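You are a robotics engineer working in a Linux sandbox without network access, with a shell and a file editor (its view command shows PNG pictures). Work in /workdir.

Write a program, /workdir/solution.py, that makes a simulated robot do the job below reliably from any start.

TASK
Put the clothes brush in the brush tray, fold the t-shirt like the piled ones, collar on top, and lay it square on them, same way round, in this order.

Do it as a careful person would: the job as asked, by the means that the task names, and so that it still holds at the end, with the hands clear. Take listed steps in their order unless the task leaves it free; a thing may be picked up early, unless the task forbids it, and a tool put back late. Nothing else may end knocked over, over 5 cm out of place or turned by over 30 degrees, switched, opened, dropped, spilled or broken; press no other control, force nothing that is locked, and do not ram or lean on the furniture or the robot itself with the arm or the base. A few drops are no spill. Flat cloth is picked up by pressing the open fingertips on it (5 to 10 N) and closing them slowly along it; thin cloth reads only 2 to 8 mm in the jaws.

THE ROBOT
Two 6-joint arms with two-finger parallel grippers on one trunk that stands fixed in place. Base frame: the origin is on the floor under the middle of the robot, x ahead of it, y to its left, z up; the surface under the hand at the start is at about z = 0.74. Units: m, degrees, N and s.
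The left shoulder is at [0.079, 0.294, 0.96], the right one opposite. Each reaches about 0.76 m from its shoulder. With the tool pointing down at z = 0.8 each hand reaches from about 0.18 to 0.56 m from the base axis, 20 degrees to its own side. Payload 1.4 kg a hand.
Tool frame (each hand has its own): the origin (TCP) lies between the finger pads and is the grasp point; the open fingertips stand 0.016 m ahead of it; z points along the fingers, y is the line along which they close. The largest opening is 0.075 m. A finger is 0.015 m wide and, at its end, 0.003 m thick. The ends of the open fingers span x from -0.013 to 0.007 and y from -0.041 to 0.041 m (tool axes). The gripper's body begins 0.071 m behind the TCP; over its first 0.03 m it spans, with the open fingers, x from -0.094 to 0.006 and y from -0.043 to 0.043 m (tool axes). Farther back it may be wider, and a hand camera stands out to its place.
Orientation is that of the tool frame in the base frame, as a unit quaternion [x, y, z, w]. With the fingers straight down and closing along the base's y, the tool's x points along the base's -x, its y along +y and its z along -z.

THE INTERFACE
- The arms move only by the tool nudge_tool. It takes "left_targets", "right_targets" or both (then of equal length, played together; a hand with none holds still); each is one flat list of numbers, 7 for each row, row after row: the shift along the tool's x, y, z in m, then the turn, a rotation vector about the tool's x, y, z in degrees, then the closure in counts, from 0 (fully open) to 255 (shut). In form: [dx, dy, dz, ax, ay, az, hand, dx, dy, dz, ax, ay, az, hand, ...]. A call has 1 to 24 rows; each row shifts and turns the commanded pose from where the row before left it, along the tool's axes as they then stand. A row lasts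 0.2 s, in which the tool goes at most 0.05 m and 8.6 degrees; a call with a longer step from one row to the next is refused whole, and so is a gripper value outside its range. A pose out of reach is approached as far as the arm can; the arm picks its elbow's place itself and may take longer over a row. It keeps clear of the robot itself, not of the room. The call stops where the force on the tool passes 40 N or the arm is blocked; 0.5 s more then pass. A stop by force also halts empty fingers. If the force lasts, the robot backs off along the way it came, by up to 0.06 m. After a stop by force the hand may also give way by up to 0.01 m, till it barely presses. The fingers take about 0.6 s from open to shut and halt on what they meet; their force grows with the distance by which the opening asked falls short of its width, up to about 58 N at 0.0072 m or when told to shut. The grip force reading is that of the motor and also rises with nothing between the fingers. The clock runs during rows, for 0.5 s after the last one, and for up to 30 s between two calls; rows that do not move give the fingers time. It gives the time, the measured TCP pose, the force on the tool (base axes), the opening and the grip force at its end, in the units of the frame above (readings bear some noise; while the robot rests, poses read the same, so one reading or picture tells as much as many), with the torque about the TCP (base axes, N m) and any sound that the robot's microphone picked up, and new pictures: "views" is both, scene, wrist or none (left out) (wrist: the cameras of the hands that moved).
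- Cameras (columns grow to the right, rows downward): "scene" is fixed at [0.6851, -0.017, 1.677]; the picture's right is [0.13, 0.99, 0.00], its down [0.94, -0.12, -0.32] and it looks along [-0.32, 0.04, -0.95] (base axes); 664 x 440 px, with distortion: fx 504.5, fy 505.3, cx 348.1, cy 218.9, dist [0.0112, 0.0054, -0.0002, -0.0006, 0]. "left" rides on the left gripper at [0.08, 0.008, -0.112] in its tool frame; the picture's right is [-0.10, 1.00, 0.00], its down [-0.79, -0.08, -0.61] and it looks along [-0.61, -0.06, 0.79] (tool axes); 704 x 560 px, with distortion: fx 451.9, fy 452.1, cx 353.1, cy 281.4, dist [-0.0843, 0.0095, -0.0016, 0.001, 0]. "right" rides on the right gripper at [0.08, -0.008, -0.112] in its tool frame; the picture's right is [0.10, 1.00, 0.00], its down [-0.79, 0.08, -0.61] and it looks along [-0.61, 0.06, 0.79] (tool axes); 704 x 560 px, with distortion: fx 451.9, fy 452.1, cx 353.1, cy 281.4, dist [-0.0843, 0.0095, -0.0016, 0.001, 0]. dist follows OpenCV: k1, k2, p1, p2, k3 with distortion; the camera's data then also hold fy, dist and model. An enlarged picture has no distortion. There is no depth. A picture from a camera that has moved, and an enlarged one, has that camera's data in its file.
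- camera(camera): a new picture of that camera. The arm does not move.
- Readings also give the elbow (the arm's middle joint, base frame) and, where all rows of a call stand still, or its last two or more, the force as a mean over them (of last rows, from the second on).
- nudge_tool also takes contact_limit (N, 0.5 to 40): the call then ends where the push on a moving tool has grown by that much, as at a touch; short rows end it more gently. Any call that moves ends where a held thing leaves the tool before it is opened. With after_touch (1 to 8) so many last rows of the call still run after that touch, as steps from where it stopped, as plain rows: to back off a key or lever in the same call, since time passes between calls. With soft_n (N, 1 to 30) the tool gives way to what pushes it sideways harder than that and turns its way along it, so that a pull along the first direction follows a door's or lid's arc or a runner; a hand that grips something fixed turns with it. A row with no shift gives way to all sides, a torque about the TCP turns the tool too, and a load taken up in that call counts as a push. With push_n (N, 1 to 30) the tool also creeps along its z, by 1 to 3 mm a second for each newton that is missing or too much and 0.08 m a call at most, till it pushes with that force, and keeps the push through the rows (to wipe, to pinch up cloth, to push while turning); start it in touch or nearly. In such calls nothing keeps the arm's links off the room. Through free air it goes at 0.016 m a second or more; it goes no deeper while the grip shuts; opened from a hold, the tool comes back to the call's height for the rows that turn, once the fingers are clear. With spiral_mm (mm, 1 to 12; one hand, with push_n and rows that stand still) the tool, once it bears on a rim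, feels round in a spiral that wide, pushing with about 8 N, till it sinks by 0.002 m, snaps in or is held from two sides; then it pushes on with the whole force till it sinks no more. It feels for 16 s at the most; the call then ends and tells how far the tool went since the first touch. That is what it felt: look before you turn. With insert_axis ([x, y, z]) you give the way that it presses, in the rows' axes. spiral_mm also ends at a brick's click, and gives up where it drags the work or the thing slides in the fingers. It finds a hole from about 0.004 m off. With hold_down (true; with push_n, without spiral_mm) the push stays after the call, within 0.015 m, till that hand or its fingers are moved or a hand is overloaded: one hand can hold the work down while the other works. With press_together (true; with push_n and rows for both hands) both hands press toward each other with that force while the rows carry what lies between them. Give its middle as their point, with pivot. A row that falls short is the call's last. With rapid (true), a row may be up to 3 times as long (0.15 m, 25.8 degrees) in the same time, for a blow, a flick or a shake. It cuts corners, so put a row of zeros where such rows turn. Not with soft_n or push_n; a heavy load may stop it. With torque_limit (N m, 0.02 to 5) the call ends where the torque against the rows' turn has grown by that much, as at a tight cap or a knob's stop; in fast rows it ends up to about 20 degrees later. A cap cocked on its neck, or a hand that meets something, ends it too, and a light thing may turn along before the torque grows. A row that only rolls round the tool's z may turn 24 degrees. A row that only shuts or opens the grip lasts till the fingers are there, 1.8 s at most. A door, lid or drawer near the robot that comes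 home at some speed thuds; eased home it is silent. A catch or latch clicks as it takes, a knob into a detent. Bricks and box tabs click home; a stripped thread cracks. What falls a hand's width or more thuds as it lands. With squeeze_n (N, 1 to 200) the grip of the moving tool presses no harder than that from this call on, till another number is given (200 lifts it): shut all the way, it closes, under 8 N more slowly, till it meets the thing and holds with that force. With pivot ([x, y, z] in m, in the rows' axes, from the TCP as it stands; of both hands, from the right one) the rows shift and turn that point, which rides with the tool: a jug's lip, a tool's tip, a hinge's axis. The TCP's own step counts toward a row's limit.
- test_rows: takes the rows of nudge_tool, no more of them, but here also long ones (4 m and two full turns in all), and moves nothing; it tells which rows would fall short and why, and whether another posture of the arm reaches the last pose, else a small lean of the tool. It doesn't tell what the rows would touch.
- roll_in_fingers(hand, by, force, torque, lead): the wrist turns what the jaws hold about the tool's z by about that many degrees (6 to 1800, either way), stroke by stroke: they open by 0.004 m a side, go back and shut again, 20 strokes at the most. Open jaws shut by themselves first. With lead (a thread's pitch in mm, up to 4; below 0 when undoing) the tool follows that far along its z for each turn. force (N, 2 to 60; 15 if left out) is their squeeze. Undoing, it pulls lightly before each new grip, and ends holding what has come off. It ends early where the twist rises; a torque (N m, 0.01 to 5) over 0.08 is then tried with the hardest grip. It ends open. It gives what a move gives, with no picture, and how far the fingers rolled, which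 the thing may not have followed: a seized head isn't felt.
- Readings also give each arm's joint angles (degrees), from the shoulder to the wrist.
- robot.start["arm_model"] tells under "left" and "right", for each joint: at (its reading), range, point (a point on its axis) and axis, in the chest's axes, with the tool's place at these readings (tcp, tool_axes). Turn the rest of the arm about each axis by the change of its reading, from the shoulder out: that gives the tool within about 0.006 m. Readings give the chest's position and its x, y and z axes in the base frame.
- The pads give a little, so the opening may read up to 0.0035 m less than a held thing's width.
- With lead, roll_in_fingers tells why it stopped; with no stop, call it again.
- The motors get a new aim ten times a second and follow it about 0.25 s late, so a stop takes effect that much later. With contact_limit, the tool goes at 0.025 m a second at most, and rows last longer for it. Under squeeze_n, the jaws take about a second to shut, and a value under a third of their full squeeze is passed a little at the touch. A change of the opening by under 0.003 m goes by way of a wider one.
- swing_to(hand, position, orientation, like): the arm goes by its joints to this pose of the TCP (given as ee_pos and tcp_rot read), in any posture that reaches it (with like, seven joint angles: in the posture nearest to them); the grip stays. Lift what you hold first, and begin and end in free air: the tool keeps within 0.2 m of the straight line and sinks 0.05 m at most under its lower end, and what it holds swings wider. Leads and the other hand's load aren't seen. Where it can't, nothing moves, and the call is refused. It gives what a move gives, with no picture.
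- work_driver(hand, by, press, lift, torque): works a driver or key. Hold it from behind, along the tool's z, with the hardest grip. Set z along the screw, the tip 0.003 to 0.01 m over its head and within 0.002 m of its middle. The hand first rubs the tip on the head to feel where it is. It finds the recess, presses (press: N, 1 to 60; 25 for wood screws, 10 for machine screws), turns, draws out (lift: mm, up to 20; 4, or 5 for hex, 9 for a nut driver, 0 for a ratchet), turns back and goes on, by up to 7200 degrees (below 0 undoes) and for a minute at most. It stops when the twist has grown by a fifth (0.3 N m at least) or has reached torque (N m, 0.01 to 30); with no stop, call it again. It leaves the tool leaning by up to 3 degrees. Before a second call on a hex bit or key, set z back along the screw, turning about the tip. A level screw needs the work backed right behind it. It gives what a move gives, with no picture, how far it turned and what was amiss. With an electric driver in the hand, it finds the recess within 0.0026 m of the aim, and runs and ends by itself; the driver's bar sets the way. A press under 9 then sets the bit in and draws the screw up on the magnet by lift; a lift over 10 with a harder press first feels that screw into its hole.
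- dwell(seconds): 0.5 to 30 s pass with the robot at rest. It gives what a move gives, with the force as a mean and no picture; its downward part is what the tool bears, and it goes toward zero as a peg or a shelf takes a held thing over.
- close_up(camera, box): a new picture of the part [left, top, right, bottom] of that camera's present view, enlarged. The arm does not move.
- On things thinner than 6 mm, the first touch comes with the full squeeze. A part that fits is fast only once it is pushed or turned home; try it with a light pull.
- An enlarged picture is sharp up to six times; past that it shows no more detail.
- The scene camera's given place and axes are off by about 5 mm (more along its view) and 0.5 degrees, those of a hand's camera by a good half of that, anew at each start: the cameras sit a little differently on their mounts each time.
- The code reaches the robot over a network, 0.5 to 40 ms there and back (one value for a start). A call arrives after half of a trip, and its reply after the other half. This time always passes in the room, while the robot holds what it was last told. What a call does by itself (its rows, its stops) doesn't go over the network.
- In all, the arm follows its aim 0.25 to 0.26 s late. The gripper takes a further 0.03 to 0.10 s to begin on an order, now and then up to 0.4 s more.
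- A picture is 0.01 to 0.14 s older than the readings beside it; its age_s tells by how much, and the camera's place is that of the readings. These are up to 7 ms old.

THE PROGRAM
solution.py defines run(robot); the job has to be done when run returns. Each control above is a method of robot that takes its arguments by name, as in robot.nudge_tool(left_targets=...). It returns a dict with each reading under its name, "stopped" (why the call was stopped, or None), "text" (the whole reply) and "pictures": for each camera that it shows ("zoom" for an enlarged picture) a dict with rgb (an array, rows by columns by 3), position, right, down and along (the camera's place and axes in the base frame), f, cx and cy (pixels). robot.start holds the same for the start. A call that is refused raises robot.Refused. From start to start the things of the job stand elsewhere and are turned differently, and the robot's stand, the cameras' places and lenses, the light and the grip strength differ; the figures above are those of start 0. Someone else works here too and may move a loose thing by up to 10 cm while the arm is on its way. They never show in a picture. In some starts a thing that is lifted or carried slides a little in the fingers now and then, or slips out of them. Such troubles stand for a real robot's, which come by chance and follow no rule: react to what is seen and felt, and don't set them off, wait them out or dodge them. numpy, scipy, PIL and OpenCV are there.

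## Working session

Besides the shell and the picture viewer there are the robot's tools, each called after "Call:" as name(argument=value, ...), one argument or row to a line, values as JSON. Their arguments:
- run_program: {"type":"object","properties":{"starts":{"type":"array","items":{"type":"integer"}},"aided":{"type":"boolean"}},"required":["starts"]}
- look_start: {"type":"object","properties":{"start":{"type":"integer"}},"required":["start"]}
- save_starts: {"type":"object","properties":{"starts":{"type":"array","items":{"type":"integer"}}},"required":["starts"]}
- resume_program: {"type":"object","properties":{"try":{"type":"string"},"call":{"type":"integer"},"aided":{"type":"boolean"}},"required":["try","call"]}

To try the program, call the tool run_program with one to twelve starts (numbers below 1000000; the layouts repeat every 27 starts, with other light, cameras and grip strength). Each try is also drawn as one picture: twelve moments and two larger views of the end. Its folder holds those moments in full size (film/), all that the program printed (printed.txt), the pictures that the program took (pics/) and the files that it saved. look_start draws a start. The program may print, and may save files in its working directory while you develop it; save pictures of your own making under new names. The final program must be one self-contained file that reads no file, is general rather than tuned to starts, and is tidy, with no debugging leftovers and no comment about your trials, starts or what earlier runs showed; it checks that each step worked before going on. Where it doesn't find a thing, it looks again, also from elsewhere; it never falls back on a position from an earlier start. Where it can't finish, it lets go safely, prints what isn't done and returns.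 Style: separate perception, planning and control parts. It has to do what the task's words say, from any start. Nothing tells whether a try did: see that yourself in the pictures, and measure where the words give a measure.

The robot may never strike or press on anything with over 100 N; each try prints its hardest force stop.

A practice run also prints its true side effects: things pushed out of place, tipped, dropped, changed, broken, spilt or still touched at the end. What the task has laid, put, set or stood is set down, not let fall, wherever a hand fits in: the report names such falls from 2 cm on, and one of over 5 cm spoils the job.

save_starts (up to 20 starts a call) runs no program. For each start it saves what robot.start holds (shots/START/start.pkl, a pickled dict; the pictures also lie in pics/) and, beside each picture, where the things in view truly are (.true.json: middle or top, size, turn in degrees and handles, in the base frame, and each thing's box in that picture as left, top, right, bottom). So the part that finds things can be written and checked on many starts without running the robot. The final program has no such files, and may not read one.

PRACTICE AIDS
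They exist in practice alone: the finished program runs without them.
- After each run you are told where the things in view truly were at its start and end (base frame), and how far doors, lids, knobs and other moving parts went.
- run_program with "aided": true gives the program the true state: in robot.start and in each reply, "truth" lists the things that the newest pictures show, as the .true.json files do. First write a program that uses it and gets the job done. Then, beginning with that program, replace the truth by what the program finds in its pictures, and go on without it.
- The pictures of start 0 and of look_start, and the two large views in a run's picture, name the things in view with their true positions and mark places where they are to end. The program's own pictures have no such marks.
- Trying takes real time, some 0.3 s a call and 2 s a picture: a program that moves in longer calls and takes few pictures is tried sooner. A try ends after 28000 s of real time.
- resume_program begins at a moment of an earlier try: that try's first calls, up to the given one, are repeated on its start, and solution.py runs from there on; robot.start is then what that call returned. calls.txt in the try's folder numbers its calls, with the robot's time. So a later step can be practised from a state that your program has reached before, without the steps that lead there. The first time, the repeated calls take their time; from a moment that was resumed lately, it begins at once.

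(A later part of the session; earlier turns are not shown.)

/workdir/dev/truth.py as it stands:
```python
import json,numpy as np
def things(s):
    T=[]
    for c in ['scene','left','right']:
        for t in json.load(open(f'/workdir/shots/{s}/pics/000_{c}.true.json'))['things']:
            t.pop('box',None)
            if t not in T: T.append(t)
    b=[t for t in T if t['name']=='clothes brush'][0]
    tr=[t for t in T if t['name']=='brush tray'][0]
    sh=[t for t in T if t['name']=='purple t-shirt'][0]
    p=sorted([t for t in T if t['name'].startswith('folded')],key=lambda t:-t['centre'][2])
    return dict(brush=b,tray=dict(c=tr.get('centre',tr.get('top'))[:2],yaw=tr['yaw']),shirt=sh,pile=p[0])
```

```bash
cd /workdir; cat src/2_plan.py src/3_ctl.py
```

```text
# ---------------------------------------------------------------- planning

class Arm:
    """Closed-form inverse kinematics of one arm, from the model the robot gives."""

    MARGINS = np.array([(5, 5, 36, 6, 5, 4), (5, 5, 5, 6, 5, 4)])   # free at each range's ends

    def __init__(self, model, chest):
        self.turning = [i for i, axis in enumerate(model["axis"]) if any(axis)]
        self.at, self.range, points, axes = (np.array(model[key], float)[self.turning]
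                                             for key in ("at", "range", "point", "axis"))
        self.errors = np.zeros(6)
        self.base, shoulder, elbow, knuckle, tilt, roll = points + chest
        tcp, rot = model["tcp"] + chest, np.array(model["tool_axes"]).T
        wrist = roll + axes[5] * ((tilt - roll) @ axes[5])
        out = unit((wrist - self.base) * FLAT)
        across = np.cross(UP, out)
        self.wrist = rot.T @ (wrist - tcp)
        self.shoulder = complex((shoulder - self.base) @ out, shoulder[2] - self.base[2])
        self.upper, self.fore, self.palm = (
            np.linalg.norm(np.cross(b - a, axis)) for a, b, axis in
            ((shoulder, elbow, across), (elbow, knuckle, across), (knuckle, wrist, axes[4])))
        self.signs = np.sign((axes * [UP, -across, -across, -across, out, rot[:, 2]]).sum(1))
        self.zero = self.at - self.signs * self.link_angles(tcp, rot)

    def link_angles(self, pos, rot):
        """Each link's angle to the one before it; the elbow is straight for a pose too far."""
        wrist = pos + rot @ self.wrist - self.base
        out = unit(wrist * FLAT)
        x, y, z = np.moveaxis((np.cross(UP, out)[..., None] * rot).sum(-2), -1, 0)
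        pitch = np.arctan2((rot[..., 2] * out).sum(-1), -rot[..., 2, 2])
        span = ((wrist * out).sum(-1) + 1j * wrist[..., 2] - self.shoulder
                + self.palm * 1j * np.exp(1j * pitch))
        cosine = (self.upper ** 2 + abs(span) ** 2 - self.fore ** 2) / (2 * self.upper * abs(span))
        upper = np.angle(span) + np.arccos(np.clip(cosine, -1, 1))
        fore = np.angle(span - self.upper * np.exp(1j * upper))
        return np.degrees(np.stack([np.arctan2(out[..., 1], out[..., 0]), upper, fore - upper,
                                    pitch - fore, np.arcsin(z.clip(-1, 1)), np.arctan2(x, y)], -1))

    def joints(self, pos, rot):
        return self.zero + self.signs * self.link_angles(pos, rot)

    def displacement(self, pos, rot, errors):
        """The motion from a read pose to the true one.

        `errors` holds how far the wrist's three joints are off, then how far the TCP is.
        """
        across = np.cross(UP, unit((pos + rot @ self.wrist - self.base) * FLAT))
        axes = np.array([across, unit(np.cross(across, rot[:, 2])), rot[:, 2]])
        return rigid(errors[:3] @ axes, pos, errors[3:])

    def true_pose(self, pos, rot):
        motion = self.displacement(pos, rot, self.errors)
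        return moved(motion, pos), motion[:3, :3] @ rot

    def command_for(self, pos, rot):
        """The pose to ask for so that the tool truly gets to this one."""
        motion = self.displacement(pos, rot, -self.errors)
        return moved(motion, pos), motion[:3, :3] @ rot

    def allows(self, joints):
        return np.all((joints > self.range[:, 0] + self.MARGINS[0])
                      & (joints < self.range[:, 1] - self.MARGINS[1]), axis=-1)

    def reaches(self, pos, rot):
        return self.allows(self.joints(*self.command_for(pos, rot)))

    def azimuth(self, pos):
        return heading_of(pos - self.base)

    def within_reach(self, pos, rot):
        """The orientation nearest to `rot` that the arm can take at `pos`."""
        if self.reaches(pos, rot):
            return rot
        turns, tilts = deviations()
        options = turns @ rot @ tilts
        motion = self.displacement(pos, rot, -self.errors)
        possible = self.allows(self.joints(moved(motion, pos), motion[:3, :3] @ options))
        if not possible.any():
            raise Failed(f"the place {np.round(pos, 2)} is out of reach")
        return options[possible.argmax()]


@functools.cache
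def deviations():
    """Turns about the vertical and tilts of the tool; those that spoil a grasp least come first."""
    angles = corners(range(-40, 41, 5), range(-60, 61, 3), range(-48, 49, 3))
    angles = angles[np.argsort(angles ** 2 @ (2, 1, 3))]
    return (Rotation.from_rotvec(angles[:, :1] * UP, degrees=True).as_matrix(),
            Rotation.from_euler("YX", angles[:, 1:], degrees=True).as_matrix())


Waypoint = namedtuple("Waypoint", "pos rot gap", defaults=(None, None, None))


def lookout(arm, spot):
    """A pose from which the hand's camera has a clear view of a spot on the table."""
    azimuth = arm.azimuth(spot)
    distance = np.linalg.norm((spot - arm.base) * FLAT)
    reach = np.clip(distance - 0.06, 0.26, 0.47)
    lean = np.degrees(np.arctan2(distance - reach + 0.08, 0.32)) - 22
    return at_height(arm.base + reach * towards(azimuth), 0.95), tool(azimuth, lean)


class Hold(namedtuple("Hold", "yaw lean side")):
    """How the hand stands to the brush, in the angles of `tool`."""

    @classmethod
    def of(cls, rot):
        yaw, side, pitch = Rotation.from_matrix(rot @ tool(0)).as_euler("ZXY", degrees=True)
        return cls(yaw, -pitch, side)

    @property
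    def rot(self):
        return tool(*self)

    @property
    def height(self):
        """Of the TCP, with the pads on the brush's back and the lower finger off the table."""
        return BRUSH_TOP - 0.004 + 0.015 * abs(np.sin(np.radians(self.side)))

    def over(self, place):
        """Where the TCP belongs for the brush to end at `place`; a tilted one settles outwards."""
        return place.at(z=self.height) - 0.02 * np.sin(np.radians(self.side)) * towards(self.yaw + 90)


def level_hold(arm, place, yaw, lean, most):
    """The hold at `place` that tilts least to the side, by `most` at most; else None."""
    for side in sorted(range(-most, most + 1, 4), key=abs):
        hold = Hold(wrapped(yaw), lean, side)
        if all(arm.reaches(place.at(z=hold.height + lift), hold.rot) for lift in (0, 0.05)):
            return hold
    return None


def plan_set_down(arm, target, lean):
    """Cost and hold for laying a brush, held with `lean`, lengthwise at `target`."""
    options = []
    for flip, askew, pitch in itertools.product((0, 180), (0, -10, 10), (0, -8, 8)):
        hold = level_hold(arm, target, target.heading + flip + askew, lean + pitch, 48)
        if hold:
            options.append((hold.side ** 2 / 20 + 0.7 * abs(askew) + abs(pitch), hold))
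    return min(options, default=(np.inf, None))


def plan_pick(arm, brush, target):
    """The hold for picking the brush up that suits the target too; None if there is none."""
    options = []
    for lean in (0, 10, 20, 30):
        cost = plan_set_down(arm, target, lean)[0]
        for flip in (0, 180):
            hold = level_hold(arm, brush, brush.heading + flip, lean, 20)
            if hold and np.isfinite(cost):
                options.append((cost + hold.side ** 2 / 15 + 0.1 * lean, hold))
    return min(options, default=(np.inf, None))[1]


def carry_path(arm, start, end, first, last, pile):
    """A low path from one hold to another; it bows away from the pile, or else rises over it."""
    path = []
    for share in np.linspace(0, 1, 7):
        pos = at_height(start + share * (end - start), CARRY)
        pos[0] += np.sin(np.pi * share) * 0.3 * max(0.0, end[0] - start[0])
        if np.all(np.abs(pile.local(pos)) < 0.19):
            pos[2] += PILE_TOP - TRAY_TOP
        hold = Hold(*np.add(first, share * np.subtract(last, first)))
        path.append(Waypoint(pos, arm.within_reach(pos, hold.rot)))
    return path


# How an edge of cloth is pinched: the jaws' opening, how far outside the edge the outer finger
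# comes down, the tilt that puts that finger lower, the share of its way that the inner finger
# is spared, and how thick the edge is.
Style = namedtuple("Style", "gap clear dip scoop thickness")
CUFF_PINCH = Style(0.035, 0.005, 2, 0.0, 0.004)
SIDE_PINCH = Style(0.03, 0.002, 2, 0.0, 0.008)
HEM_PINCH = Style(0.038, 0.01, 8, 0.6, 0.008)
FOLD_PINCH = Style(0.045, 0.012, 12, 0.7, 0.02)


class Pinch(namedtuple("Pinch", "edge inward rot style")):
    """A point of an edge of cloth, the way from it into the cloth, and the tool's orientation."""

    @classmethod
    def plan(cls, arm, edge, inward, rot, style):
        rot = turn_about(np.cross(inward, UP), style.dip) @ rot
        pinch = cls(at_height(edge, TABLE), inward, rot, style)
        return pinch._replace(rot=arm.within_reach(pinch.tcp, rot))

    @property
    def tcp(self):
        """Where the TCP is when the outer fingertip stands on the table."""
        closing = self.rot[:, 1] * np.sign(self.rot[:, 1] @ self.inward)
        fingertip = self.edge - self.style.clear * self.inward
        return fingertip - TIP * self.rot[:, 2] + self.style.gap / 2 * closing


def clear_of_stand(tip, yaw):
    """An orientation near `yaw` 0 that leans back to keep the hand's camera off the robot's stand."""
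    return tool(yaw, np.interp(tip[0], (0.22, 0.32), (-33, 0)))


def arc_path(arm, start, tip, rot, height):
    """An arc from the waypoint `start` that ends with the fingertips at `tip`."""
    end = tip - TIP * arm.within_reach(tip + TIP * UP, rot)[:, 2]
    path = []
    for share in np.linspace(0, 1, 7)[1:]:
        pos = (start.pos + (end - start.pos) * (1 - np.cos(np.pi * share)) / 2
               + height * np.sin(np.pi * share) * UP)
        path.append(Waypoint(pos, arm.within_reach(pos, between(start.rot, rot, share))))
    return path


def plan_tuck(arm, patch, shirt):
    """How to fold in the part that sticks out most at a side; None if none does by much.

    Gives the pinch, and the end of the fingertips' arc with their orientation and its height.
    """
    aheads, lefts = shirt.local(patch.points)
    corner = abs(lefts).argmax()
    if abs(lefts[corner]) < HALF_WIDTH + 0.02:
        return None
    side, at_hem = np.sign(lefts[corner]), aheads[corner] < 0.1
    ahead = max(aheads[corner], 0.012) + (0.022 if at_hem else 0.0)
    half, further = (patch.extent(shirt.at(ahead + more), side * shirt.left) for more in (0, 0.06))
    slant = np.degrees(np.arctan2(half - further, 0.06)).clip(0, 30) if at_hem else 0.0
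    edge = shirt.at(ahead, side * half)
    yaw = shirt.heading - side * slant
    pinch = Pinch.plan(arm, edge, towards(yaw - side * 90), clear_of_stand(edge, yaw), SIDE_PINCH)
    way = 1.4 * (half - HALF_WIDTH) + 0.005
    tip = shirt.at(min(ahead, 0.042) if at_hem else ahead, side * (half - 0.015 - way), TABLE + 0.015)
    rot = clear_of_stand(tip, shirt.heading + side * slant / 2)
    return pinch, tip, rot, 0.02 + 0.33 * way


def facing(side, heading):
    """How the hand on this side holds a cross edge of the shirt: leaning towards the other hand."""
    return tool(heading - 90 * side, 23)


def paired_path(arm, side, left, stations):
    """One hand's part in carrying a cross edge through stations (place, distance ahead, height)."""
    path = []
    for place, ahead, z in stations:
        pos = place.at(ahead, left, z)
        path.append(Waypoint(pos, arm.within_reach(pos, facing(side, place.heading))))
    return path


def slide_path(arm, start, way, turn=0.0):
    """The way of a hand that takes cloth along by pressing on it, and turns it meanwhile."""
    yaw = arm.azimuth(start) - 0.42 * turn if turn else 0.0
    lean = np.interp(np.linalg.norm((start + way - arm.base) * FLAT), (0.46, 0.6), (0, 30))
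    return [Waypoint(pos, arm.within_reach(pos, tool(yaw + share * turn, 0.0 if turn else lean)))
            for share in np.linspace(0, 1, 4) for pos in [start + share * way]]


# ----------------------------------------------------------------- control

class Hand:
    """One hand: where it is and where it has been told to go (its aim).

    Both are true poses; the robot's readings and commands differ by the arm's errors.
    """

    def __init__(self, name, start):
        self.name = name
        self.side = 1 if name == "left" else -1
        self.arm = Arm(start["arm_model"][name], vec(*start["chest position"]))
        self.read(start)
        self.aim = Waypoint(self.pos, self.rot, min(self.gap, FULL_GAP))

    def read(self, reply):
        self.reading = (vec(*reply[f"{self.name}_ee_pos"]),
                        Rotation.from_quat(reply[f"{self.name}_tcp_rot"]).as_matrix())
        self.gap = reply[f"{self.name}_finger_gap"]
        self.elbow = vec(*reply[f"{self.name}_elbow"])
        self.pos, self.rot = self.arm.true_pose(*self.reading)

    def allow_for(self, errors):
        """From now on, reckon with these errors of the arm."""
        command = self.arm.command_for(*self.aim[:2])
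        self.arm.errors = errors
        self.aim = Waypoint(*self.arm.true_pose(*command), self.aim.gap)
        self.pos, self.rot = self.arm.true_pose(*self.reading)

    def allowing_for_lag(self, target):
        """The aim that brings the hand to `target`, going by how it trails its aim now."""
        return target + np.clip(0.8 * (self.aim.pos - self.pos), -0.012, 0.012)

    def row_to(self, pose):
        """The nudge_tool row from the aim to `pose`, which becomes the aim."""
        start, axes = self.arm.command_for(*self.aim[:2])
        end, rot = self.arm.command_for(*pose[:2])
        row = [*axes.T @ (end - start), *turn_between(axes, rot),
               round(255 * (1 - pose.gap / FULL_GAP))]
        self.aim = pose
        return [float(value) for value in row]

    def gripper_parts(self):
        """Corners of convex parts that cover the fingers and the gripper's front."""
        parts = [corners((-0.09, 0.006), (-0.05, 0.05), (-0.066, -0.09))]
        for side in (-1, 1):
            face = side * (self.gap / 2 - 0.001)
            parts.append(np.vstack([
                corners((-0.013, 0.007), (face, face + side * 0.005), [TIP]),
                corners((-0.035, 0.012), (face, face + side * 0.028), [-0.055]),
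                corners((-0.06, 0.006), (face, face + side * 0.028), [-0.075])]))
        return [self.pos + part @ self.rot.T for part in parts]

    def arm_parts(self):
        """The same for the rest of the hand, its camera and the arm."""
        parts = [corners((-0.095, 0.01), (-0.05, 0.05), (-0.07, -0.27)),
                 corners((0.0, 0.11), (-0.025, 0.025), (-0.09, -0.15))]
        parts = [self.pos + part @ self.rot.T for part in parts]
        joints = [self.arm.base, self.elbow, self.pos + self.rot @ (self.arm.wrist * 1.4)]
        cube = corners(*[(-0.04, 0.04)] * 3)
        return parts + [np.vstack([a + cube, b + cube]) for a, b in itertools.pairwise(joints)]


class Rig:
    """Moves both hands and takes the pictures."""

    def __init__(self, robot):
        self.robot = robot
        self.left, self.right = Hand("left", robot.start), Hand("right", robot.start)
        self.hands = (self.left, self.right)
        self.scene_correction = np.eye(4)

    def read(self, reply):
        for hand in self.hands:
            hand.read(reply)
        return reply

    def look(self, through=None):
        """A view from the camera of the hand `through`, or else from the scene camera."""
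        name = through.name if through else "scene"
        obstacles = []
        for hand in self.hands:
            obstacles += hand.gripper_parts() + ([] if hand is through else hand.arm_parts())
        correction = (through.arm.displacement(*through.reading, through.arm.errors) if through
                      else self.scene_correction)
        return View(self.robot.camera(camera=name)["pictures"][name], correction, obstacles)

    def move(self, paths, step=0.04, hold=0, **options):
        """Take the hands through their waypoints together; False if they were stopped."""
        poses = {hand: [hand.aim] for hand in paths}
        for waypoints in zip(*paths.values()):
            legs = {}
            for hand, waypoint in zip(paths, waypoints):
                start = poses[hand][-1]
                end = Waypoint(*(old if new is None else new for old, new in zip(start, waypoint)))
                legs[hand] = (start, end)
            count = 1 + int(max(max(np.linalg.norm(end.pos - start.pos) / step,
                                    np.linalg.norm(turn_between(start.rot, end.rot)) / 7.5)
                                for start, end in legs.values()))
            for hand, (start, end) in legs.items():
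                poses[hand] += [Waypoint(start.pos + share * (end.pos - start.pos),
                                         between(start.rot, end.rot, share),
                                         start.gap + share * (end.gap - start.gap))
                                for share in np.arange(1, count + 1) / count]
        poses = {hand: path[1:] + path[-1:] * hold for hand, path in poses.items()}
        for first in range(0, max(map(len, poses.values())), 24):
            rows = {f"{hand.name}_targets": [value for pose in path[first:first + 24]
                                             for value in hand.row_to(pose)]
                    for hand, path in poses.items()}
            reply = self.read(self.robot.nudge_tool(**rows, **options))
            if reply["stopped"] or any(np.linalg.norm(hand.pos - hand.aim.pos) > 0.05
                                       for hand in paths):
                for hand in paths:
                    hand.aim = Waypoint(hand.pos, hand.rot, hand.aim.gap)
                return False
        return True

    def press(self, paths, force, step=0.04):
        """Follow the paths while pushing down on the table with `force`."""
        down = unit(sum(-hand.aim.rot[2] for hand in paths))
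        done = self.move(paths, step, push_n=force, insert_axis=down.tolist())
        for hand in paths:
            hand.aim = hand.aim._replace(pos=at_height(hand.aim.pos, hand.pos[2]))
        return done

    def set_gap(self, hands, gap, **options):
        self.move({hand: [Waypoint(gap=gap)] for hand in hands}, **options)

    def fly(self, hand, pos, rot):
        """Swing an empty hand through free air; this also resets its aim exactly."""
        rot = hand.arm.within_reach(pos, rot)
        command = hand.arm.command_for(pos, rot)
        like = np.zeros(7)
        like[hand.arm.turning] = hand.arm.joints(*command)
        try:
            self.read(self.robot.swing_to(
                hand=hand.name, position=command[0].tolist(), like=like.tolist(),
                orientation=Rotation.from_matrix(command[1]).as_quat().tolist()))
            hand.aim = Waypoint(pos, rot, hand.aim.gap)
        except self.robot.Refused:
            self.move({hand: [Waypoint(pos, rot)]})
        if np.linalg.norm(hand.pos - pos) > 0.04:
            hand.aim = Waypoint(hand.pos, hand.rot, hand.aim.gap)
            raise Failed(f"the {hand.name} arm was stopped on its way")

    def rise(self, hands, height=0.88):
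        """Take hands straight up, clear of everything on the table."""
        targets = {hand: at_height(hand.aim.pos, height)
                   for hand in hands if hand.aim.pos[2] < height}
        if targets:
            self.move({hand: [Waypoint(pos, hand.arm.within_reach(pos, hand.aim.rot))]
                       for hand, pos in targets.items()})

    def back_out(self, hand):
        """Draw the open fingers back along their length, so that they hook nothing."""
        pos = hand.aim.pos - 0.06 * hand.aim.rot[:, 2]
        self.move({hand: [Waypoint(pos, hand.arm.within_reach(pos, hand.aim.rot))]}, step=0.02)

    def park(self, *hands):
        """Take hands out to their sides, where they hide nothing from the scene camera."""
        self.rise(hands)
        for hand in hands:
            spot = vec(0.24, hand.side * 0.54, 0.95)
            if np.linalg.norm(hand.pos - spot) > 0.03:
                self.fly(hand, spot, tool(hand.side * 45, 10))

    def look_at(self, spot):
        """A view of a spot on the table from the nearer hand, which is then parked again."""
        hand = self.left if spot[1] > 0 else self.right
        self.fly(hand, *lookout(hand.arm, spot))
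        view = self.look(hand)
        self.park(hand)
        return view

    def touch_down(self, targets):
        """Take hands slowly down to these points, and press on till they sink no further."""
        for lift in (0.018, 0.006):
            self.move({hand: [Waypoint(hand.allowing_for_lag(target + lift * UP))]
                       for hand, target in targets.items()}, step=0.008)
        for _ in range(4):
            heights = {hand: hand.pos[2] for hand in targets}
            self.press({hand: [Waypoint()] * 4 for hand in targets}, PRESS)
            if all(heights[hand] - hand.pos[2] < 0.005 for hand in targets):
                break

    def pinch(self, pinches):
        """Take an edge of cloth with each of the hands; False, with open hands, if one misses."""
        for hand, pinch in pinches.items():
            self.fly(hand, pinch.tcp + 0.08 * UP - 0.07 * pinch.rot[:, 2] + vec(0.03, 0, 0), pinch.rot)
        self.move({hand: [Waypoint(pinch.tcp + (0.03 + pinch.style.thickness) * UP, pinch.rot,
                                   pinch.style.gap)] for hand, pinch in pinches.items()})
        pinches = {hand: self.sharpen(hand, pinch) for hand, pinch in pinches.items()}
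        self.touch_down({hand: pinch.tcp for hand, pinch in pinches.items()})
        paths = {}
        for hand, (_, inward, _, style) in pinches.items():
            paths[hand] = [Waypoint()] * 4 + [
                Waypoint(hand.aim.pos + share * style.scoop * style.gap / 2 * inward,
                         gap=(1 - share) * style.gap) for share in (0.25, 0.5, 0.75, 1, 1)]
        self.press(paths, PRESS)
        if self.holding(pinches):
            return True
        self.release(pinches)
        return False

    def slide(self, hand, path):
        """Press the open fingertips on the cloth under the start of the path, and follow it."""
        first = path[0]
        self.fly(hand, first.pos + 0.12 * UP, first.rot)
        self.move({hand: [Waypoint(first.pos + 0.035 * UP, gap=0.06)]})
        self.touch_down({hand: first.pos})
        offset = hand.aim.pos - first.pos
        self.press({hand: [Waypoint()] * 3
                    + [Waypoint(pos + offset, rot) for pos, rot, _ in path[1:]]}, 5, 0.008)
        self.park(hand)

    def sharpen(self, hand, pinch):
        """The pinch, moved to where the hand's own camera shows the edge."""
        along = np.linspace(-0.016, 0.016, 9)[:, None] * np.cross(UP, pinch.inward)
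        points = pinch.edge + along + pinch.style.thickness / 2 * UP
        offsets = find_edges(self.look(hand), points, pinch.inward, 0.025)
        if np.isfinite(offsets).sum() < 3:
            return pinch
        return pinch._replace(edge=pinch.edge + np.nanmedian(offsets) * pinch.inward)

    @staticmethod
    def holding(hands):
        return all(hand.gap > CLOTH_GAP for hand in hands)

    def release(self, hands):
        """Let go of cloth and take the hands away."""
        self.set_gap(hands, 0.028, hold=1)
        self.rise(hands, max(hand.aim.pos[2] for hand in hands) + 0.07)
        self.park(*hands)

    def lower(self, hand):
        """Take a hand down till it, or what it holds, touches something."""
        pos = at_height(hand.aim.pos, BRUSH_TOP)
        self.move({hand: [Waypoint(pos, hand.arm.within_reach(pos, hand.aim.rot))]}, contact_limit=12)

    def let_go(self):
        """Set down whatever the hands hold, and take them away."""
        with contextlib.suppress(Failed, self.robot.Refused):
            for hand in self.hands:
                if hand.aim.gap == 0 and self.holding([hand]):
                    self.lower(hand)
        with contextlib.suppress(Failed, self.robot.Refused):
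            self.set_gap(self.hands, 0.06, hold=1, squeeze_n=200)
            self.park(*self.hands)
```

```bash
cd /workdir; cat src/4_job.py; cat dev/build.sh
```

```text
# ------------------------------------------------------------------- steps

class Job:
    """The steps of the task, and what has been seen of the things so far."""

    # Where each hand studies the flat shirt from: (towards the collar, to the left, yaw).
    STUDY = dict(left=((0.2, 0.2, 25), (0.24, -0.08, -25), (0.1, 0.13, -90)),
                 right=((0.1, -0.15, 90), (0.18, -0.26, 25), (0.36, -0.36, 75)))

    def __init__(self, robot):
        self.rig = Rig(robot)
        self.brush = self.tray = self.pile = self.shirt = self.packet = None

    # Looking

    def locate(self, name, shape, near, span, swing):
        """Find a thing with the scene camera, or else from above it with a hand's camera."""
        middle = shape.outline(near)[0].mean(0)
        for shift in (None, (0, 0), (0.1, 0), (-0.1, 0), (0, 0.15), (0, -0.15)):
            view = self.rig.look_at(middle + vec(*shift, 0)) if shift else self.rig.look()
            place = self.find(shape, view, near, span, swing)
            if place:
                return place
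        raise Failed(f"the {name} was not found")

    def find(self, shape, view, *where):
        if shape is BRUSH:      # the print on the pile has the colour of wood
            view.hide(PILE.outline(self.pile)[0])
        return shape.find(view, *where)

    def observe(self, centre):
        """The cloth round `centre`; the hands' cameras add what the scene camera misses."""
        views = [self.rig.look()]
        patch = Patch(views, centre)
        while len(views) < 4 and (len(patch.unseen) > 12 or not len(patch.points)):
            gap = patch.unseen.mean(0) if len(patch.unseen) else centre
            views.append(self.rig.look_at(gap))
            patch = Patch(views, centre)
        if len(patch.points) < 1000:
            raise Failed("the t-shirt was not found")
        return patch

    def survey(self):
        self.rig.park(*self.rig.hands)
        self.shirt = self.locate("t-shirt", SHIRT, Place(0.25, 0.2, 0), 0.12, 30)
        self.calibrate()
        self.pile = self.locate("pile", PILE, Place(0.38, -0.24, 0), 0.18, 30)
        self.tray = self.locate("tray", TRAY, Place(0.62, -0.22, 90), 0.2, 90)
        self.brush = self.locate("brush", BRUSH, Place(0.48, 0.1, 0), 0.25, 90)

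    def calibrate(self):
        """Learn how the hands and the scene camera are off, from views of the flat shirt."""
        rig = self.rig
        view = rig.look()
        eye = view.eye
        shots = [Shot(view, lambda errors: rigid(errors[12:15], eye, errors[15:18]))]
        parts = {rig.left: slice(0, 6), rig.right: slice(6, 12)}
        for hand, part in parts.items():
            for ahead, left, yaw in self.STUDY[hand.name]:
                rig.fly(hand, self.shirt.at(ahead, left, 0.92), tool(self.shirt.heading + yaw, 10))
                shots.append(Shot(rig.look(hand), lambda errors, arm=hand.arm, pose=hand.reading,
                                  part=part: arm.displacement(*pose, errors[part])))
            rig.park(hand)
        errors = calibrate(shots, self.shirt, 2 * HAND_SPREADS + SCENE_SPREADS)
        if errors is not None:
            rig.scene_correction = shots[0].correction(errors)
            for hand, part in parts.items():
                hand.allow_for(errors[part])

    # The brush

    def stow_brush(self):
        """Put the brush in its tray, again if it slips or the tray is moved meanwhile."""
        rig = self.rig
        for _ in range(6):
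            if plan_pick(rig.right.arm, self.brush, self.tray):
                self.carry_brush(rig.right, self.tray, is_tray=True)
            else:
                self.carry_brush(rig.left, Place(0.42, 0.04, 20), is_tray=False)
            rig.park(*rig.hands)
            self.tray = self.locate("tray", TRAY, self.tray, 0.15, 90)
            self.brush = self.locate("brush", BRUSH, Place(0.52, -0.06, 0), 0.36, 90)
            ahead, left = self.tray.local(self.brush.at())
            if (abs(ahead) < 0.04 and abs(left) < 0.03
                    and abs(wrapped(self.brush.heading - self.tray.heading, 180)) < 28):
                return
        raise Failed("the brush did not stay in the tray")

    def carry_brush(self, hand, target, is_tray):
        """Take the brush to the tray, or to a place from which the other hand can."""
        rig = self.rig
        first = self.pick_brush(hand, target)
        if not first:
            return
        above_hold = hand.pos[2] - first.height
        hold, path = first, []
        for _ in range(5):
            if not path:
                last = plan_set_down(hand.arm, target, first.lean)[1]
                if not last:
                    raise Failed("the tray is out of reach")
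                end = last.over(target)
                path = carry_path(hand.arm, hand.aim.pos, end, hold, last, self.pile)
            leg, path = path[:4], path[4:]
            if not rig.move({hand: leg}) or hand.gap < 0.025:
                break
            seen = TRAY.follow(rig.look(), target) if is_tray else target
            if seen is not target:
                target, hold, path = seen, Hold.of(hand.aim.rot), []
            elif not path:
                rig.move({hand: [Waypoint(hand.allowing_for_lag(end + 0.03 * UP), last.rot)]})
                end = hand.allowing_for_lag(end + (above_hold - 0.003) * UP)
                rig.move({hand: [Waypoint(end)]}, step=0.015)
                break
        else:
            rig.lower(hand)
        rig.set_gap([hand], 0.06, hold=1, squeeze_n=200)
        rig.back_out(hand)

    def pick_brush(self, hand, target):
        """Take the brush across its back; gives the hold, or None if it was missed."""
        rig = self.rig
        brush, hold = self.sight_brush(hand, target)
        if not brush:
            return None
        grip = brush.at(z=hold.height)
        rot = hand.arm.within_reach(grip, hold.rot)
        if rig.move({hand: [Waypoint(hand.allowing_for_lag(grip - 0.03 * rot[:, 2]), rot, 0.064),
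                            Waypoint(hand.allowing_for_lag(grip))]}, step=0.02):
            rig.set_gap([hand], 0.0, hold=2, squeeze_n=20)
            if hand.gap > 0.025:
                return hold
        rig.set_gap([hand], 0.06, squeeze_n=200)
        return None

    def sight_brush(self, hand, target):
        """Hover before the brush till the hand's camera shows it where it was expected.

        Gives its place as that hand sees it, and the hold; (None, None) if it is lost.
        """
        rig, place = self.rig, self.brush
        for _ in range(3):
            hold = plan_pick(hand.arm, place, target)
            if not hold:
                break
            hover = place.at(z=hold.height + 0.01) - 0.05 * hold.rot[:, 2]
            rig.rise([hand])
            rig.fly(hand, at_height(hover, 0.9), hold.rot)
            rig.move({hand: [Waypoint(hover, hand.arm.within_reach(hover, hold.rot), FULL_GAP)]})
            seen = self.find(BRUSH, rig.look(hand), place, 0.13, 60)
            if not seen:
                break
            turned = seen.heading - place.heading
            if seen.distance(place) < 0.035 and abs(turned) < 12:
                return seen, hold._replace(yaw=hold.yaw + turned)
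            place = seen
        return None, None

    # Folding

    def fold_shirt(self):
        self.fold_sleeve(-1, SHIRT)
        self.fold_sleeve(1, SHIRT_LEFT)
        self.fold_hem(self.tuck_sides())

    def fold_sleeve(self, side, outline):
        """Fold one side in, by carrying its cuff over to the middle of the back."""
        rig, hand = self.rig, self.rig.left
        for attempt in range(4):
            shirt = self.shirt = self.locate("t-shirt", outline, self.shirt, 0.12, 20)
            yaw = shirt.heading + side * CUFF_SLANT
            style = CUFF_PINCH._replace(clear=CUFF_PINCH.clear - 0.006 * attempt)
            cuff = Pinch.plan(hand.arm, shirt.at(CUFF[0], side * CUFF[1]),
                              towards(yaw - side * 90), tool(yaw, 20), style)
            if rig.pinch({hand: cuff}):
                tip = shirt.at(CUFF[0] + 0.025, -side * 0.005, TABLE + 0.022)
                rot = tool(shirt.heading - side * CUFF_SLANT, 25)
                rig.move({hand: arc_path(hand.arm, hand.aim, tip, rot, 0.09)}, step=0.03)
                rig.release([hand])
                return
        raise Failed("a cuff could not be pinched")

    def measure_strip(self):
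        """The shirt with its sides folded in; its place is taken from its upper part."""
        shirt = self.shirt
        patch = self.observe(shirt.at(0.25, 0, TABLE + 0.008))
        middles = [(patch.extent(shirt.at(ahead), shirt.left)
                    - patch.extent(shirt.at(ahead), -shirt.left)) / 2
                   for ahead in np.arange(0.24, 0.44, 0.02)]
        hem = 0.1 - patch.extent(shirt.at(0.1), -shirt.ahead, 0.04)
        self.shirt = shirt.shifted(hem * shirt.ahead
                                   + np.clip(np.median(middles), -0.025, 0.025) * shirt.left)
        return patch

    def tuck_sides(self):
        """Slide the hem clear of the robot's stand; fold in what still sticks out at the sides."""
        rig, hand = self.rig, self.rig.left
        for _ in range(7):
            patch, shirt = self.measure_strip(), self.shirt
            if shirt.x < 0.245:
                way = (0.27 - shirt.x) * shirt.ahead
                rig.slide(hand, slide_path(hand.arm, shirt.at(0.38, 0, TABLE + 0.022), way))
                continue
            tuck = plan_tuck(hand.arm, patch, shirt)
            if not tuck:
                return patch
            pinch, tip, rot, height = tuck
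            if rig.pinch({hand: pinch}):
                rig.move({hand: arc_path(hand.arm, hand.aim, tip, rot, height)}, step=0.03)
                rig.release([hand])
        return self.measure_strip()

    def fold_hem(self, patch):
        """Lift the hem with both hands, which draws the collar into reach, and lay it on that."""
        rig = self.rig
        for _ in range(4):
            shirt, pinches = self.shirt, {}
            for hand in rig.hands:
                half = patch.extent(shirt.at(0.03), hand.side * shirt.left)
                inside = shirt.at(0.1, hand.side * np.clip(half - 0.02, 0.075, 0.095))
                edge = inside - patch.extent(inside, -shirt.ahead) * shirt.ahead
                pinches[hand] = Pinch.plan(hand.arm, edge, shirt.ahead,
                                           facing(hand.side, shirt.heading), HEM_PINCH)
            if rig.pinch(pinches):
                break
            patch = self.measure_strip()
        else:
            raise Failed("the hem could not be pinched")
        lefts = {hand: shirt.local(hand.aim.pos)[1] for hand in rig.hands}
        lift = 0.255 - shirt.x
        self.carry_edge(lefts, [(shirt, lift, z) for z in (0.86, 0.96, 1.04)])
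        neck = lift + 0.275
        points = np.array([shirt.at(neck, left) for left in np.linspace(-0.02, 0.02, 5)])
        offsets = find_edges(rig.look(), points, -shirt.ahead, 0.08)
        if np.isfinite(offsets).any():
            neck -= np.nanmedian(offsets)
        lefts = {hand: np.clip(left, -0.09, 0.09) for hand, left in lefts.items()}
        self.carry_edge(lefts, [(shirt, lift + 0.035, 0.96), (shirt, lift + 0.085, 0.895),
                                (shirt, neck - 0.085, 0.85), (shirt, neck, 0.795)])
        rig.release(rig.hands)
        self.packet = shirt.shifted((neck - 0.09) * shirt.ahead)
        length, width = self.measure_packet()[1:]
        if length > 0.33 or width > 0.3:
            raise Failed("the hem did not stay on the collar")

    def carry_edge(self, lefts, stations):
        """Carry an edge through the stations, each hand this far to their left."""
        paths = {hand: paired_path(hand.arm, hand.side, left, stations)
                 for hand, left in lefts.items()}
        if not (self.rig.move(paths) and self.rig.holding(lefts)):
            raise Failed("the t-shirt was not carried to the end of its way")

    def measure_packet(self):
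        """The folded shirt, its length and its width."""
        patch = self.observe(self.packet.at(z=TABLE + 0.014))
        self.packet, length, width = patch.rectangle(self.packet.heading)
        return patch, length, width

    # Stacking

    def stack_shirt(self):
        self.pile = self.locate("pile", PILE, self.pile, 0.132, 40)
        self.spin_packet()
        self.lay_packet()
        view = self.rig.look().hide(TRAY.outline(self.tray)[0])
        if overhang(view, self.pile).max() > 0.03:
            raise Failed("it stands out beyond the pile")

    def spin_packet(self):
        """Press on the packet and turn it on the table till its collar points at the robot."""
        rig, hand = self.rig, self.rig.left
        goal = Place(0.345, max(self.pile.y + 0.29, 0.06), 180)
        for _ in range(4):
            packet = self.packet
            turn = wrapped(goal.heading - packet.heading + 90) - 90
            if abs(turn) < 15 and packet.distance(goal) < 0.06:
                return
            rig.slide(hand, slide_path(hand.arm, packet.at(z=TABLE + 0.025),
                                       goal.at() - packet.at(), turn + np.sign(turn) * 18))
            self.packet = goal
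            self.measure_packet()
        raise Failed("the folded t-shirt did not turn round")

    def lay_packet(self):
        """Lift the packet by its fold and lay it over onto the pile, collar first."""
        rig = self.rig
        for _ in range(4):
            patch, length, width = self.measure_packet()
            packet, pinches = Place(*self.packet[:2], self.packet.heading - 180), {}
            for hand in rig.hands:
                half = patch.extent(packet.at(length / 2 - 0.03), hand.side * packet.left)
                inside = packet.at(0, hand.side * np.clip(half - 0.025, 0.07, 0.095))
                edge = inside + patch.extent(inside, packet.ahead) * packet.ahead
                pinches[hand] = Pinch.plan(hand.arm, edge, -packet.ahead,
                                           facing(hand.side, packet.heading), FOLD_PINCH)
            if rig.pinch(pinches):
                break
        else:
            raise Failed("the folded t-shirt could not be pinched")
        lefts = {hand: packet.local(hand.aim.pos)[1] + hand.side * 0.002 for hand in rig.hands}
        high = PILE_TOP + length + 0.03
        self.carry_edge(lefts, [(packet, length / 2 - 0.03, 0.86), (packet, 0.07, 0.96),
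                                (packet, 0.07, high - 0.01)])
        pile = self.pile = PILE.follow(rig.look(), self.pile)
        far = length / 2 + 0.005
        self.carry_edge(lefts, [(pile, far, high)])
        self.carry_edge(lefts, [(pile, far - length * back, PILE_TOP + length * up) for back, up in
                                ((0, 0.92), (0.2, 0.7), (0.55, 0.42), (0.86, 0.16))])
        rig.release(rig.hands)


def run(robot):
    job = Job(robot)
    steps = [("putting the brush in its tray", job.stow_brush),
             ("folding the t-shirt", job.fold_shirt),
             ("laying it square on the pile", job.stack_shirt)]
    try:
        job.survey()
        while steps:
            steps[0][1]()
            del steps[0]
    except (Failed, robot.Refused) as trouble:
        print(f"Not done: {', '.join(name for name, _ in steps)} ({trouble}).")
        job.rig.let_go()
#!/bin/bash
# build.sh [extra files appended before the debug wrapper]; "final" builds the plain program
cd /workdir
if [ "$1" = final ]; then cat src/[0-9]_*.py > solution.py; else cat src/[0-9]_*.py "$@" dev/dbg.py > solution.py; fi
python3 -m py_compile solution.py && wc -l solution.py
```

```bash
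cd /workdir; ls runs | tail -30; ls runs/032*/ | head -80; cat dev/sum.sh dev/lg.sh dev/vm.py dev/dbg.py dev/off.py
```

```text
023_start7
024_start13
024_start16
024_start18
024_start22
024_start4
024_start7
025_start0
025_start13
025_start4
026_start0
026_start13
026_start4
027_start0
028_start0
029_start10
029_start13
029_start17
029_start18
029_start22
029_start4
032_start18
032_start19
032_start20
032_start24
032_start31
032_start43
032_start6
032_start70
032_start71
runs/032_start18/:
calls.txt
film.png
log.txt
printed.txt
solution.py
state107.pkl
state21.pkl
state38.pkl
state52.pkl
state66.pkl
state77.pkl
state95.pkl
v003_scene.jpg
v003_scene.pkl
v004_scene.jpg
v004_scene.pkl
v006_left.jpg
v006_left.pkl
v008_left.jpg
v008_left.pkl
v010_left.jpg
v010_left.pkl
v013_right.jpg
v013_right.pkl
v015_right.jpg
v015_right.pkl
v017_right.jpg
v017_right.pkl
v019_scene.jpg
v019_scene.pkl
v020_scene.jpg
v020_scene.pkl
v021_scene.jpg
v021_scene.pkl
v024_right.jpg
v024_right.pkl
v028_scene.jpg
v028_scene.pkl
v030_scene.jpg
v030_scene.pkl
v037_scene.jpg
v037_scene.pkl
v038_scene.jpg
v038_scene.pkl
v039_scene.jpg
v039_scene.pkl
v042_left.jpg
v042_left.pkl
v053_scene.jpg
v053_scene.pkl
v056_left.jpg
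v056_left.pkl
v067_scene.jpg
v067_scene.pkl
v077_scene.jpg
v077_scene.pkl
v081_left.jpg
v081_left.pkl
v082_right.jpg
v082_right.pkl
v088_scene.jpg
v088_scene.pkl
v095_scene.jpg
v095_scene.pkl
v096_scene.jpg
v096_scene.pkl
v107_scene.jpg
v107_scene.pkl
v108_scene.jpg
v108_scene.pkl
v112_left.jpg
v112_left.pkl
v113_right.jpg
v113_right.pkl
v120_scene.jpg
v120_scene.pkl
v127_scene.jpg
v127_scene.pkl

#!/bin/bash
# short account of each start of a try
for d in /workdir/runs/$1_start*; do echo "## ${d##*_}"; awk '/^\[[0-9]+\]/{n=substr($1,2)+0} /measure_strip \(|rectangle|overhang|Not done|REFUSED|stopped in|Traceback|left the tool|slip/{s=$0; sub(/^ */,"",s); sub(/measure_strip/,"strip",s); gsub(/, /," ",s); if(s!=last)print n,substr(s,1,170); last=s} /<press<pinch/{p=1;o=n" pinch";next} p&&/gap/{match($0,/gap [0-9.]+/); o=o" "$1" "substr($0,RSTART+4,RLENGTH-4);next} p{print o;p=0}' $d/log.txt; done
#!/bin/bash
# compact log: lg.sh RUN [from-call] [to-call]
awk -v a=${2:-0} -v b=${3:-9999} '/^\[[0-9]+\]/{n=substr($1,2)+0; skip=($0 ~ /<park|<rise<rel|swing <fly<pinch|set_gap<release/)} /^=====/{skip=0} {if(n>=a&&n<=b&&!skip)print}' /workdir/runs/$1/log.txt | sed -e 's/ stops so far.*//' -e "s/'corners'/c/; s/'centre'/m/; s/real=[0-9]*//; s/^ *//" | grep -v '^$' | cut -c1-230
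import sys,glob,os
from PIL import Image, ImageDraw
# usage: vm.py cols width pattern...   (patterns relative to runs/)
cols=int(sys.argv[1]); w=int(sys.argv[2]); fs=[]
for p in sys.argv[3:]: fs+=sorted(glob.glob('/workdir/runs/'+p),key=lambda f:(os.path.dirname(f),f))
ims=[Image.open(f).convert('RGB') for f in fs]; ims=[i.resize((w,i.height*w//i.width),Image.LANCZOS) for i in ims]
rows=[ims[i:i+cols] for i in range(0,len(ims),cols)]; H=[max(i.height for i in r) for r in rows]
M=Image.new('RGB',(w*cols,sum(H)))
for k,(f,i) in enumerate(zip(fs,ims)):
    d=ImageDraw.Draw(i); t=f.split('runs/')[1].split('/')[0][4:]+' '+os.path.basename(f)[:-4]; d.rectangle((0,0,6*len(t)+4,12),fill=(0,0,0)); d.text((2,0),t,fill=(255,255,0))
    M.paste(i,((k%cols)*w,sum(H[:k//cols])))
M.save('/tmp/m.png'); print(M.size,len(fs))
# debugging wrapper appended to the program in development runs
import time as _time, pickle as _pickle, builtins as _b, traceback as _tb
_log=open('log.txt','w')
def print(*a,**k): _b.print(*a,file=_log,flush=True)
np.set_printoptions(precision=3,suppress=True,linewidth=200,legacy='1.25')
Place.__repr__=lambda s:'(%.3f %.3f %.1f)'%tuple(s)
class _Spy:
    def __init__(s,r): s.r=r; s.start=r.start; s.Refused=r.Refused; s.n=0; s.t0=_time.time(); s.truth=r.start.get('truth'); s.rig=None; s.last={}
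    def __getattr__(s,k):
        f=getattr(s.r,k)
        def g(**kw):
            import sys
            fr=sys._getframe(1); names=[]
            while fr and len(names)<5:
                if fr.f_code.co_name not in('<dictcomp>','<listcomp>','run','_run','g','move','_newlook','look'): names.append(fr.f_code.co_name)
                if fr.f_code.co_name=='run': break
                fr=fr.f_back
            try: r=f(**kw)
            except s.Refused as e: print('   REFUSED',k,e); raise
            s.n+=1; s.raw=r.get('truth')
            if k in('camera','close_up'):
                print(f"[{s.n}] cam {kw.get('camera')} <{'<'.join(names[:3])}")
                if r.get('truth'):
                    for t in r['truth']:
                        key=t['name']
                        if key.startswith('folded') and t['centre'][2]<0.785 or 'centre' not in t: continue
                        val=str({a:b for a,b in t.items() if a in('centre','yaw','tilt','corners','neck','top_z')})
                        if s.last.get(key)!=val: print('        TRUE',key,val); s.last[key]=val
            else:
                line=f"[{s.n}] {k[:5]} <{'<'.join(names[:3])} t={r.get('clock')} real={_time.time()-s.t0:.0f} {r['stopped'] or ''}"
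                for h in s.rig.hands:
                    if h.name+'_targets' in kw or kw.get('hand')==h.name:
                        p=vec(*r[h.name+'_ee_pos']); R=Rotation.from_quat(r[h.name+'_tcp_rot']).as_matrix()
                        a,aR=(vec(*kw['position']),Rotation.from_quat(kw['orientation']).as_matrix()) if k=='swing_to' else h.arm.command_for(*h.aim[:2])
                        line+=f"\n       {h.name[0]} {moved(h.arm.displacement(p,R,h.arm.errors),p)} e{np.round((p-a)*1000).astype(int)} a{np.linalg.norm(turn_between(R,aR)):.0f} F{np.round(r[h.name+'_contact_force']).astype(int)} gap {r[h.name+'_finger_gap']}"
                ex=[l for l in r['text'].split('\n') if not l.startswith(('left_','right_','chest','clock','left joints','right joints'))]
                print(line,*ex,flush=True)
            return r
        return g
_look=Rig.look; _views=[]
def _newlook(s,*a,**k):
    v=_look(s,*a,**k); import pickle
    v.n=s.robot.n; v.name=a[0].name if a and a[0] else 'scene'; v.truth=dict(s.robot.last)
    hid=np.isnan(v.maps['cloth'])
    v.draw=v.picture['rgb'].copy(); v.draw[cv2.morphologyEx(hid.astype('u1'),cv2.MORPH_GRADIENT,np.ones((2,2)))>0]=(255,255,0)
    pickle.dump(dict(picture=v.picture,hidden=np.packbits(hid),truth=s.robot.raw,hands={h.name:(h.pos,h.rot,h.gap) for h in s.hands},readings={h.name:h.reading for h in s.hands},offsets={h.name:h.arm.errors for h in s.hands},model=s.robot.start.get('arm_model'),corr=(a[0].arm.displacement(*a[0].reading,a[0].arm.errors) if a and a[0] else s.scene_correction)),open(f'v{v.n:03d}_{v.name}.pkl','wb'))
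    _save(v); s.lastview=v; return v
def _save(v):
    if hasattr(v,'draw'): cv2.imwrite(f'v{v.n:03d}_{v.name}.jpg',v.draw[...,::-1])
def _dots(v,pts,col,r=2):
    if not hasattr(v,'draw'): return
    c,w,a=v.project(np.array(pts,float).reshape(-1,3))
    for x,y,k in zip(c,w,a):
        if k: cv2.circle(v.draw,(int(round(x)),int(round(y))),r,col,-1)
    _save(v)
Rig.look=_newlook
_fit=Shape.fit
def _newfit(s,view,near,*a,**k):
    p,q=_fit(s,view,near,*a,**k); name=[n for n,o in globals().items() if o is s]
    print('     fit',*name,near,'->',p,'%.2f'%q)
    _dots(view,[p.at(w.real,w.imag,s.top) for w in s.points],(0,255,0),1)
    return p,q
Shape.fit=_newfit
_pinit=Patch.__init__
def _newpinit(s,views,centre):
    _pinit(s,views,centre); print('     patch',len(s.points),'unseen',len(s.unseen))
    if len(s.points): _dots(views[-1],s.points[cv2.convexHull(np.float32(s.points[:,:2]),returnPoints=False)[:,0]],(0,255,255),1)
Patch.__init__=_newpinit
def _wrap(owner,name,show):
    f=getattr(owner,name) if not isinstance(owner,dict) else owner[name]
    def g(*a,**k):
        r=f(*a,**k); print('     ',name,show(r,*a)); return r
    if isinstance(owner,dict): owner[name]=g
    else: setattr(owner,name,g)
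def _showsharp(r,rig,hand,pinch):
    v=rig.lastview; z=pinch.style.thickness/2*UP; al=np.linspace(-.016,.016,5)[:,None]*np.cross(UP,pinch.inward)
    _dots(v,pinch.edge+al+z,(255,0,0)); _dots(v,r.edge+al+z,(0,255,0))
    return '%s edge %s moved %.0f mm, hold %s'%(hand.name,r.edge,(r.edge-pinch.edge)@pinch.inward*1e3,np.round(Hold.of(r.rot)))
_wrap(Rig,'sharpen',_showsharp)
_wrap(globals(),'calibrate',lambda r,*a:r)
_wrap(globals(),'overhang',lambda r,*a:r)
_wrap(Patch,'rectangle',lambda r,*a:'%s %.3f x %.3f'%r)
_wrap(Job,'measure_strip',lambda r,j:'%s L %s R %s'%(j.shirt,*[[int(1e3*r.extent(j.shirt.at(u),s*j.shirt.left)) for u in (0.01,0.04,0.08,0.15,0.25,0.35,0.44)] for s in (1,-1)]))
_run=run; _init=Rig.__init__
def _newinit(s,robot): _init(s,robot); robot.rig=s
Rig.__init__=_newinit
def _checkpoint(name):
    f=getattr(Job,name)
    def g(job,*a,**k):
        n=job.rig.robot.n; print('=====',name,[x for x in a if isinstance(x,int)],'after call',n)
        state=dict({k:tuple(v) for k,v in vars(job).items() if isinstance(v,Place)},corr=job.rig.scene_correction,hands={h.name:(h.arm.errors,tuple(h.aim)) for h in job.rig.hands},n=n,model=job.rig.robot.start['arm_model'])
        _pickle.dump(state,open(f'state{n}.pkl','wb'))
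        return f(job,*a,**k)
    setattr(Job,name,g)
for _n in ('stow_brush','fold_sleeve','tuck_sides','fold_hem','stack_shirt','lay_packet','square_up'):
    if hasattr(Job,_n): _checkpoint(_n)
def _resume(robot,folder,n):
    st=_pickle.load(open(f'/workdir/runs/{folder}/state{n}.pkl','rb')); robot.n=n
    robot.start=dict(robot.start); robot.start.setdefault('arm_model',st['model']); robot.start.setdefault('chest position',[0,0,0.9599])
    for h in('left','right'):
        for k,v in (('_ee_pos',[0.24,0.54 if h=='left' else -0.54,0.95]),('_tcp_rot',[0,1,0,0]),('_finger_gap',0.03),('_elbow',[0,0.4 if h=='left' else -0.4,1.2])): robot.start.setdefault(h+k,v)
    job=Job(robot); job.rig.scene_correction=st['corr']
    for k,v in st.items():
        if isinstance(v,tuple): setattr(job,k,Place(*v))
    for h in job.rig.hands: h.allow_for(st['hands'][h.name][0]); h.aim=Waypoint(*st['hands'][h.name][1])
    return job
def run(robot):
    spy=_Spy(robot)
    try: globals().get('experiment',_run)(spy)
    except Exception:
        t=_tb.format_exc(); print(t); _b.print(t[-400:])
    _b.print(*[l for l in open('log.txt') if l.startswith('Not done')])
import sys,time,pickle,glob,os; sys.path.insert(0,'/workdir/dev')
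exec(''.join(open(f).read() for f in sorted(glob.glob('/workdir/src/[0-9]_*.py'))))
from truth import things
np.set_printoptions(precision=3,suppress=True,linewidth=200,legacy='1.25')
Place.__repr__=lambda s:'(%.3f %.3f %.1f)'%tuple(s)
def loadview(f):
    d=pickle.load(open(f,'rb')); v=View(d['picture'],d.get('corr',np.eye(4)),[]); sh=v.maps['cloth'].shape
    hid=np.unpackbits(d['hidden'])[:sh[0]*sh[1]].reshape(sh).astype(bool)
    for m in v.maps.values(): m[hid]=np.nan
    v.d=d; v.start=int(f.split('_start')[1].split('/')[0]); v.name=f.split('runs/')[1][:-4]
    t=things(v.start%27); oc=np.array(t['shirt']['own_corners'])
    v.true=dict(SHIRT=Place(*(oc[0]+oc[1])[:2]/2,0),BRUSH=Place(*t['brush']['centre'][:2],t['brush']['yaw']),TRAY=Place(*t['tray']['c'],t['tray']['yaw']),PILE=Place(*t['pile']['centre'][:2],t['pile']['yaw']+90))
    for o in d['truth'] or []:
        if o['name']=='clothes brush': v.true['BRUSH']=Place(*o['centre'][:2],o['yaw']); v.bz=o['centre'][2]
        if o['name']=='brush tray': v.true['TRAY']=Place(*o.get('centre',o.get('top'))[:2],o['yaw'])
    return v
def startview(s):
    st=pickle.load(open(f'/workdir/shots/{s}/start.pkl','rb'))
    class R: start=st
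    rig=Rig(R); v=View(st['pictures']['scene'],np.eye(4),[p for h in rig.hands for p in h.gripper_parts()+h.arm_parts()])
    t=things(s); oc=np.array(t['shirt']['own_corners']); v.name='shot%d'%s
    v.true=dict(SHIRT=Place(*(oc[0]+oc[1])[:2]/2,0),BRUSH=Place(*t['brush']['centre'][:2],t['brush']['yaw']),TRAY=Place(*t['tray']['c'],t['tray']['yaw']),PILE=Place(*t['pile']['centre'][:2],t['pile']['yaw']+90))
    return v
def err(p,t,per=180): return '%4.0f %4.0f %4.0f'%((p.x-t.x)*1e3,(p.y-t.y)*1e3,wrapped(p.heading-t.heading,per))
```

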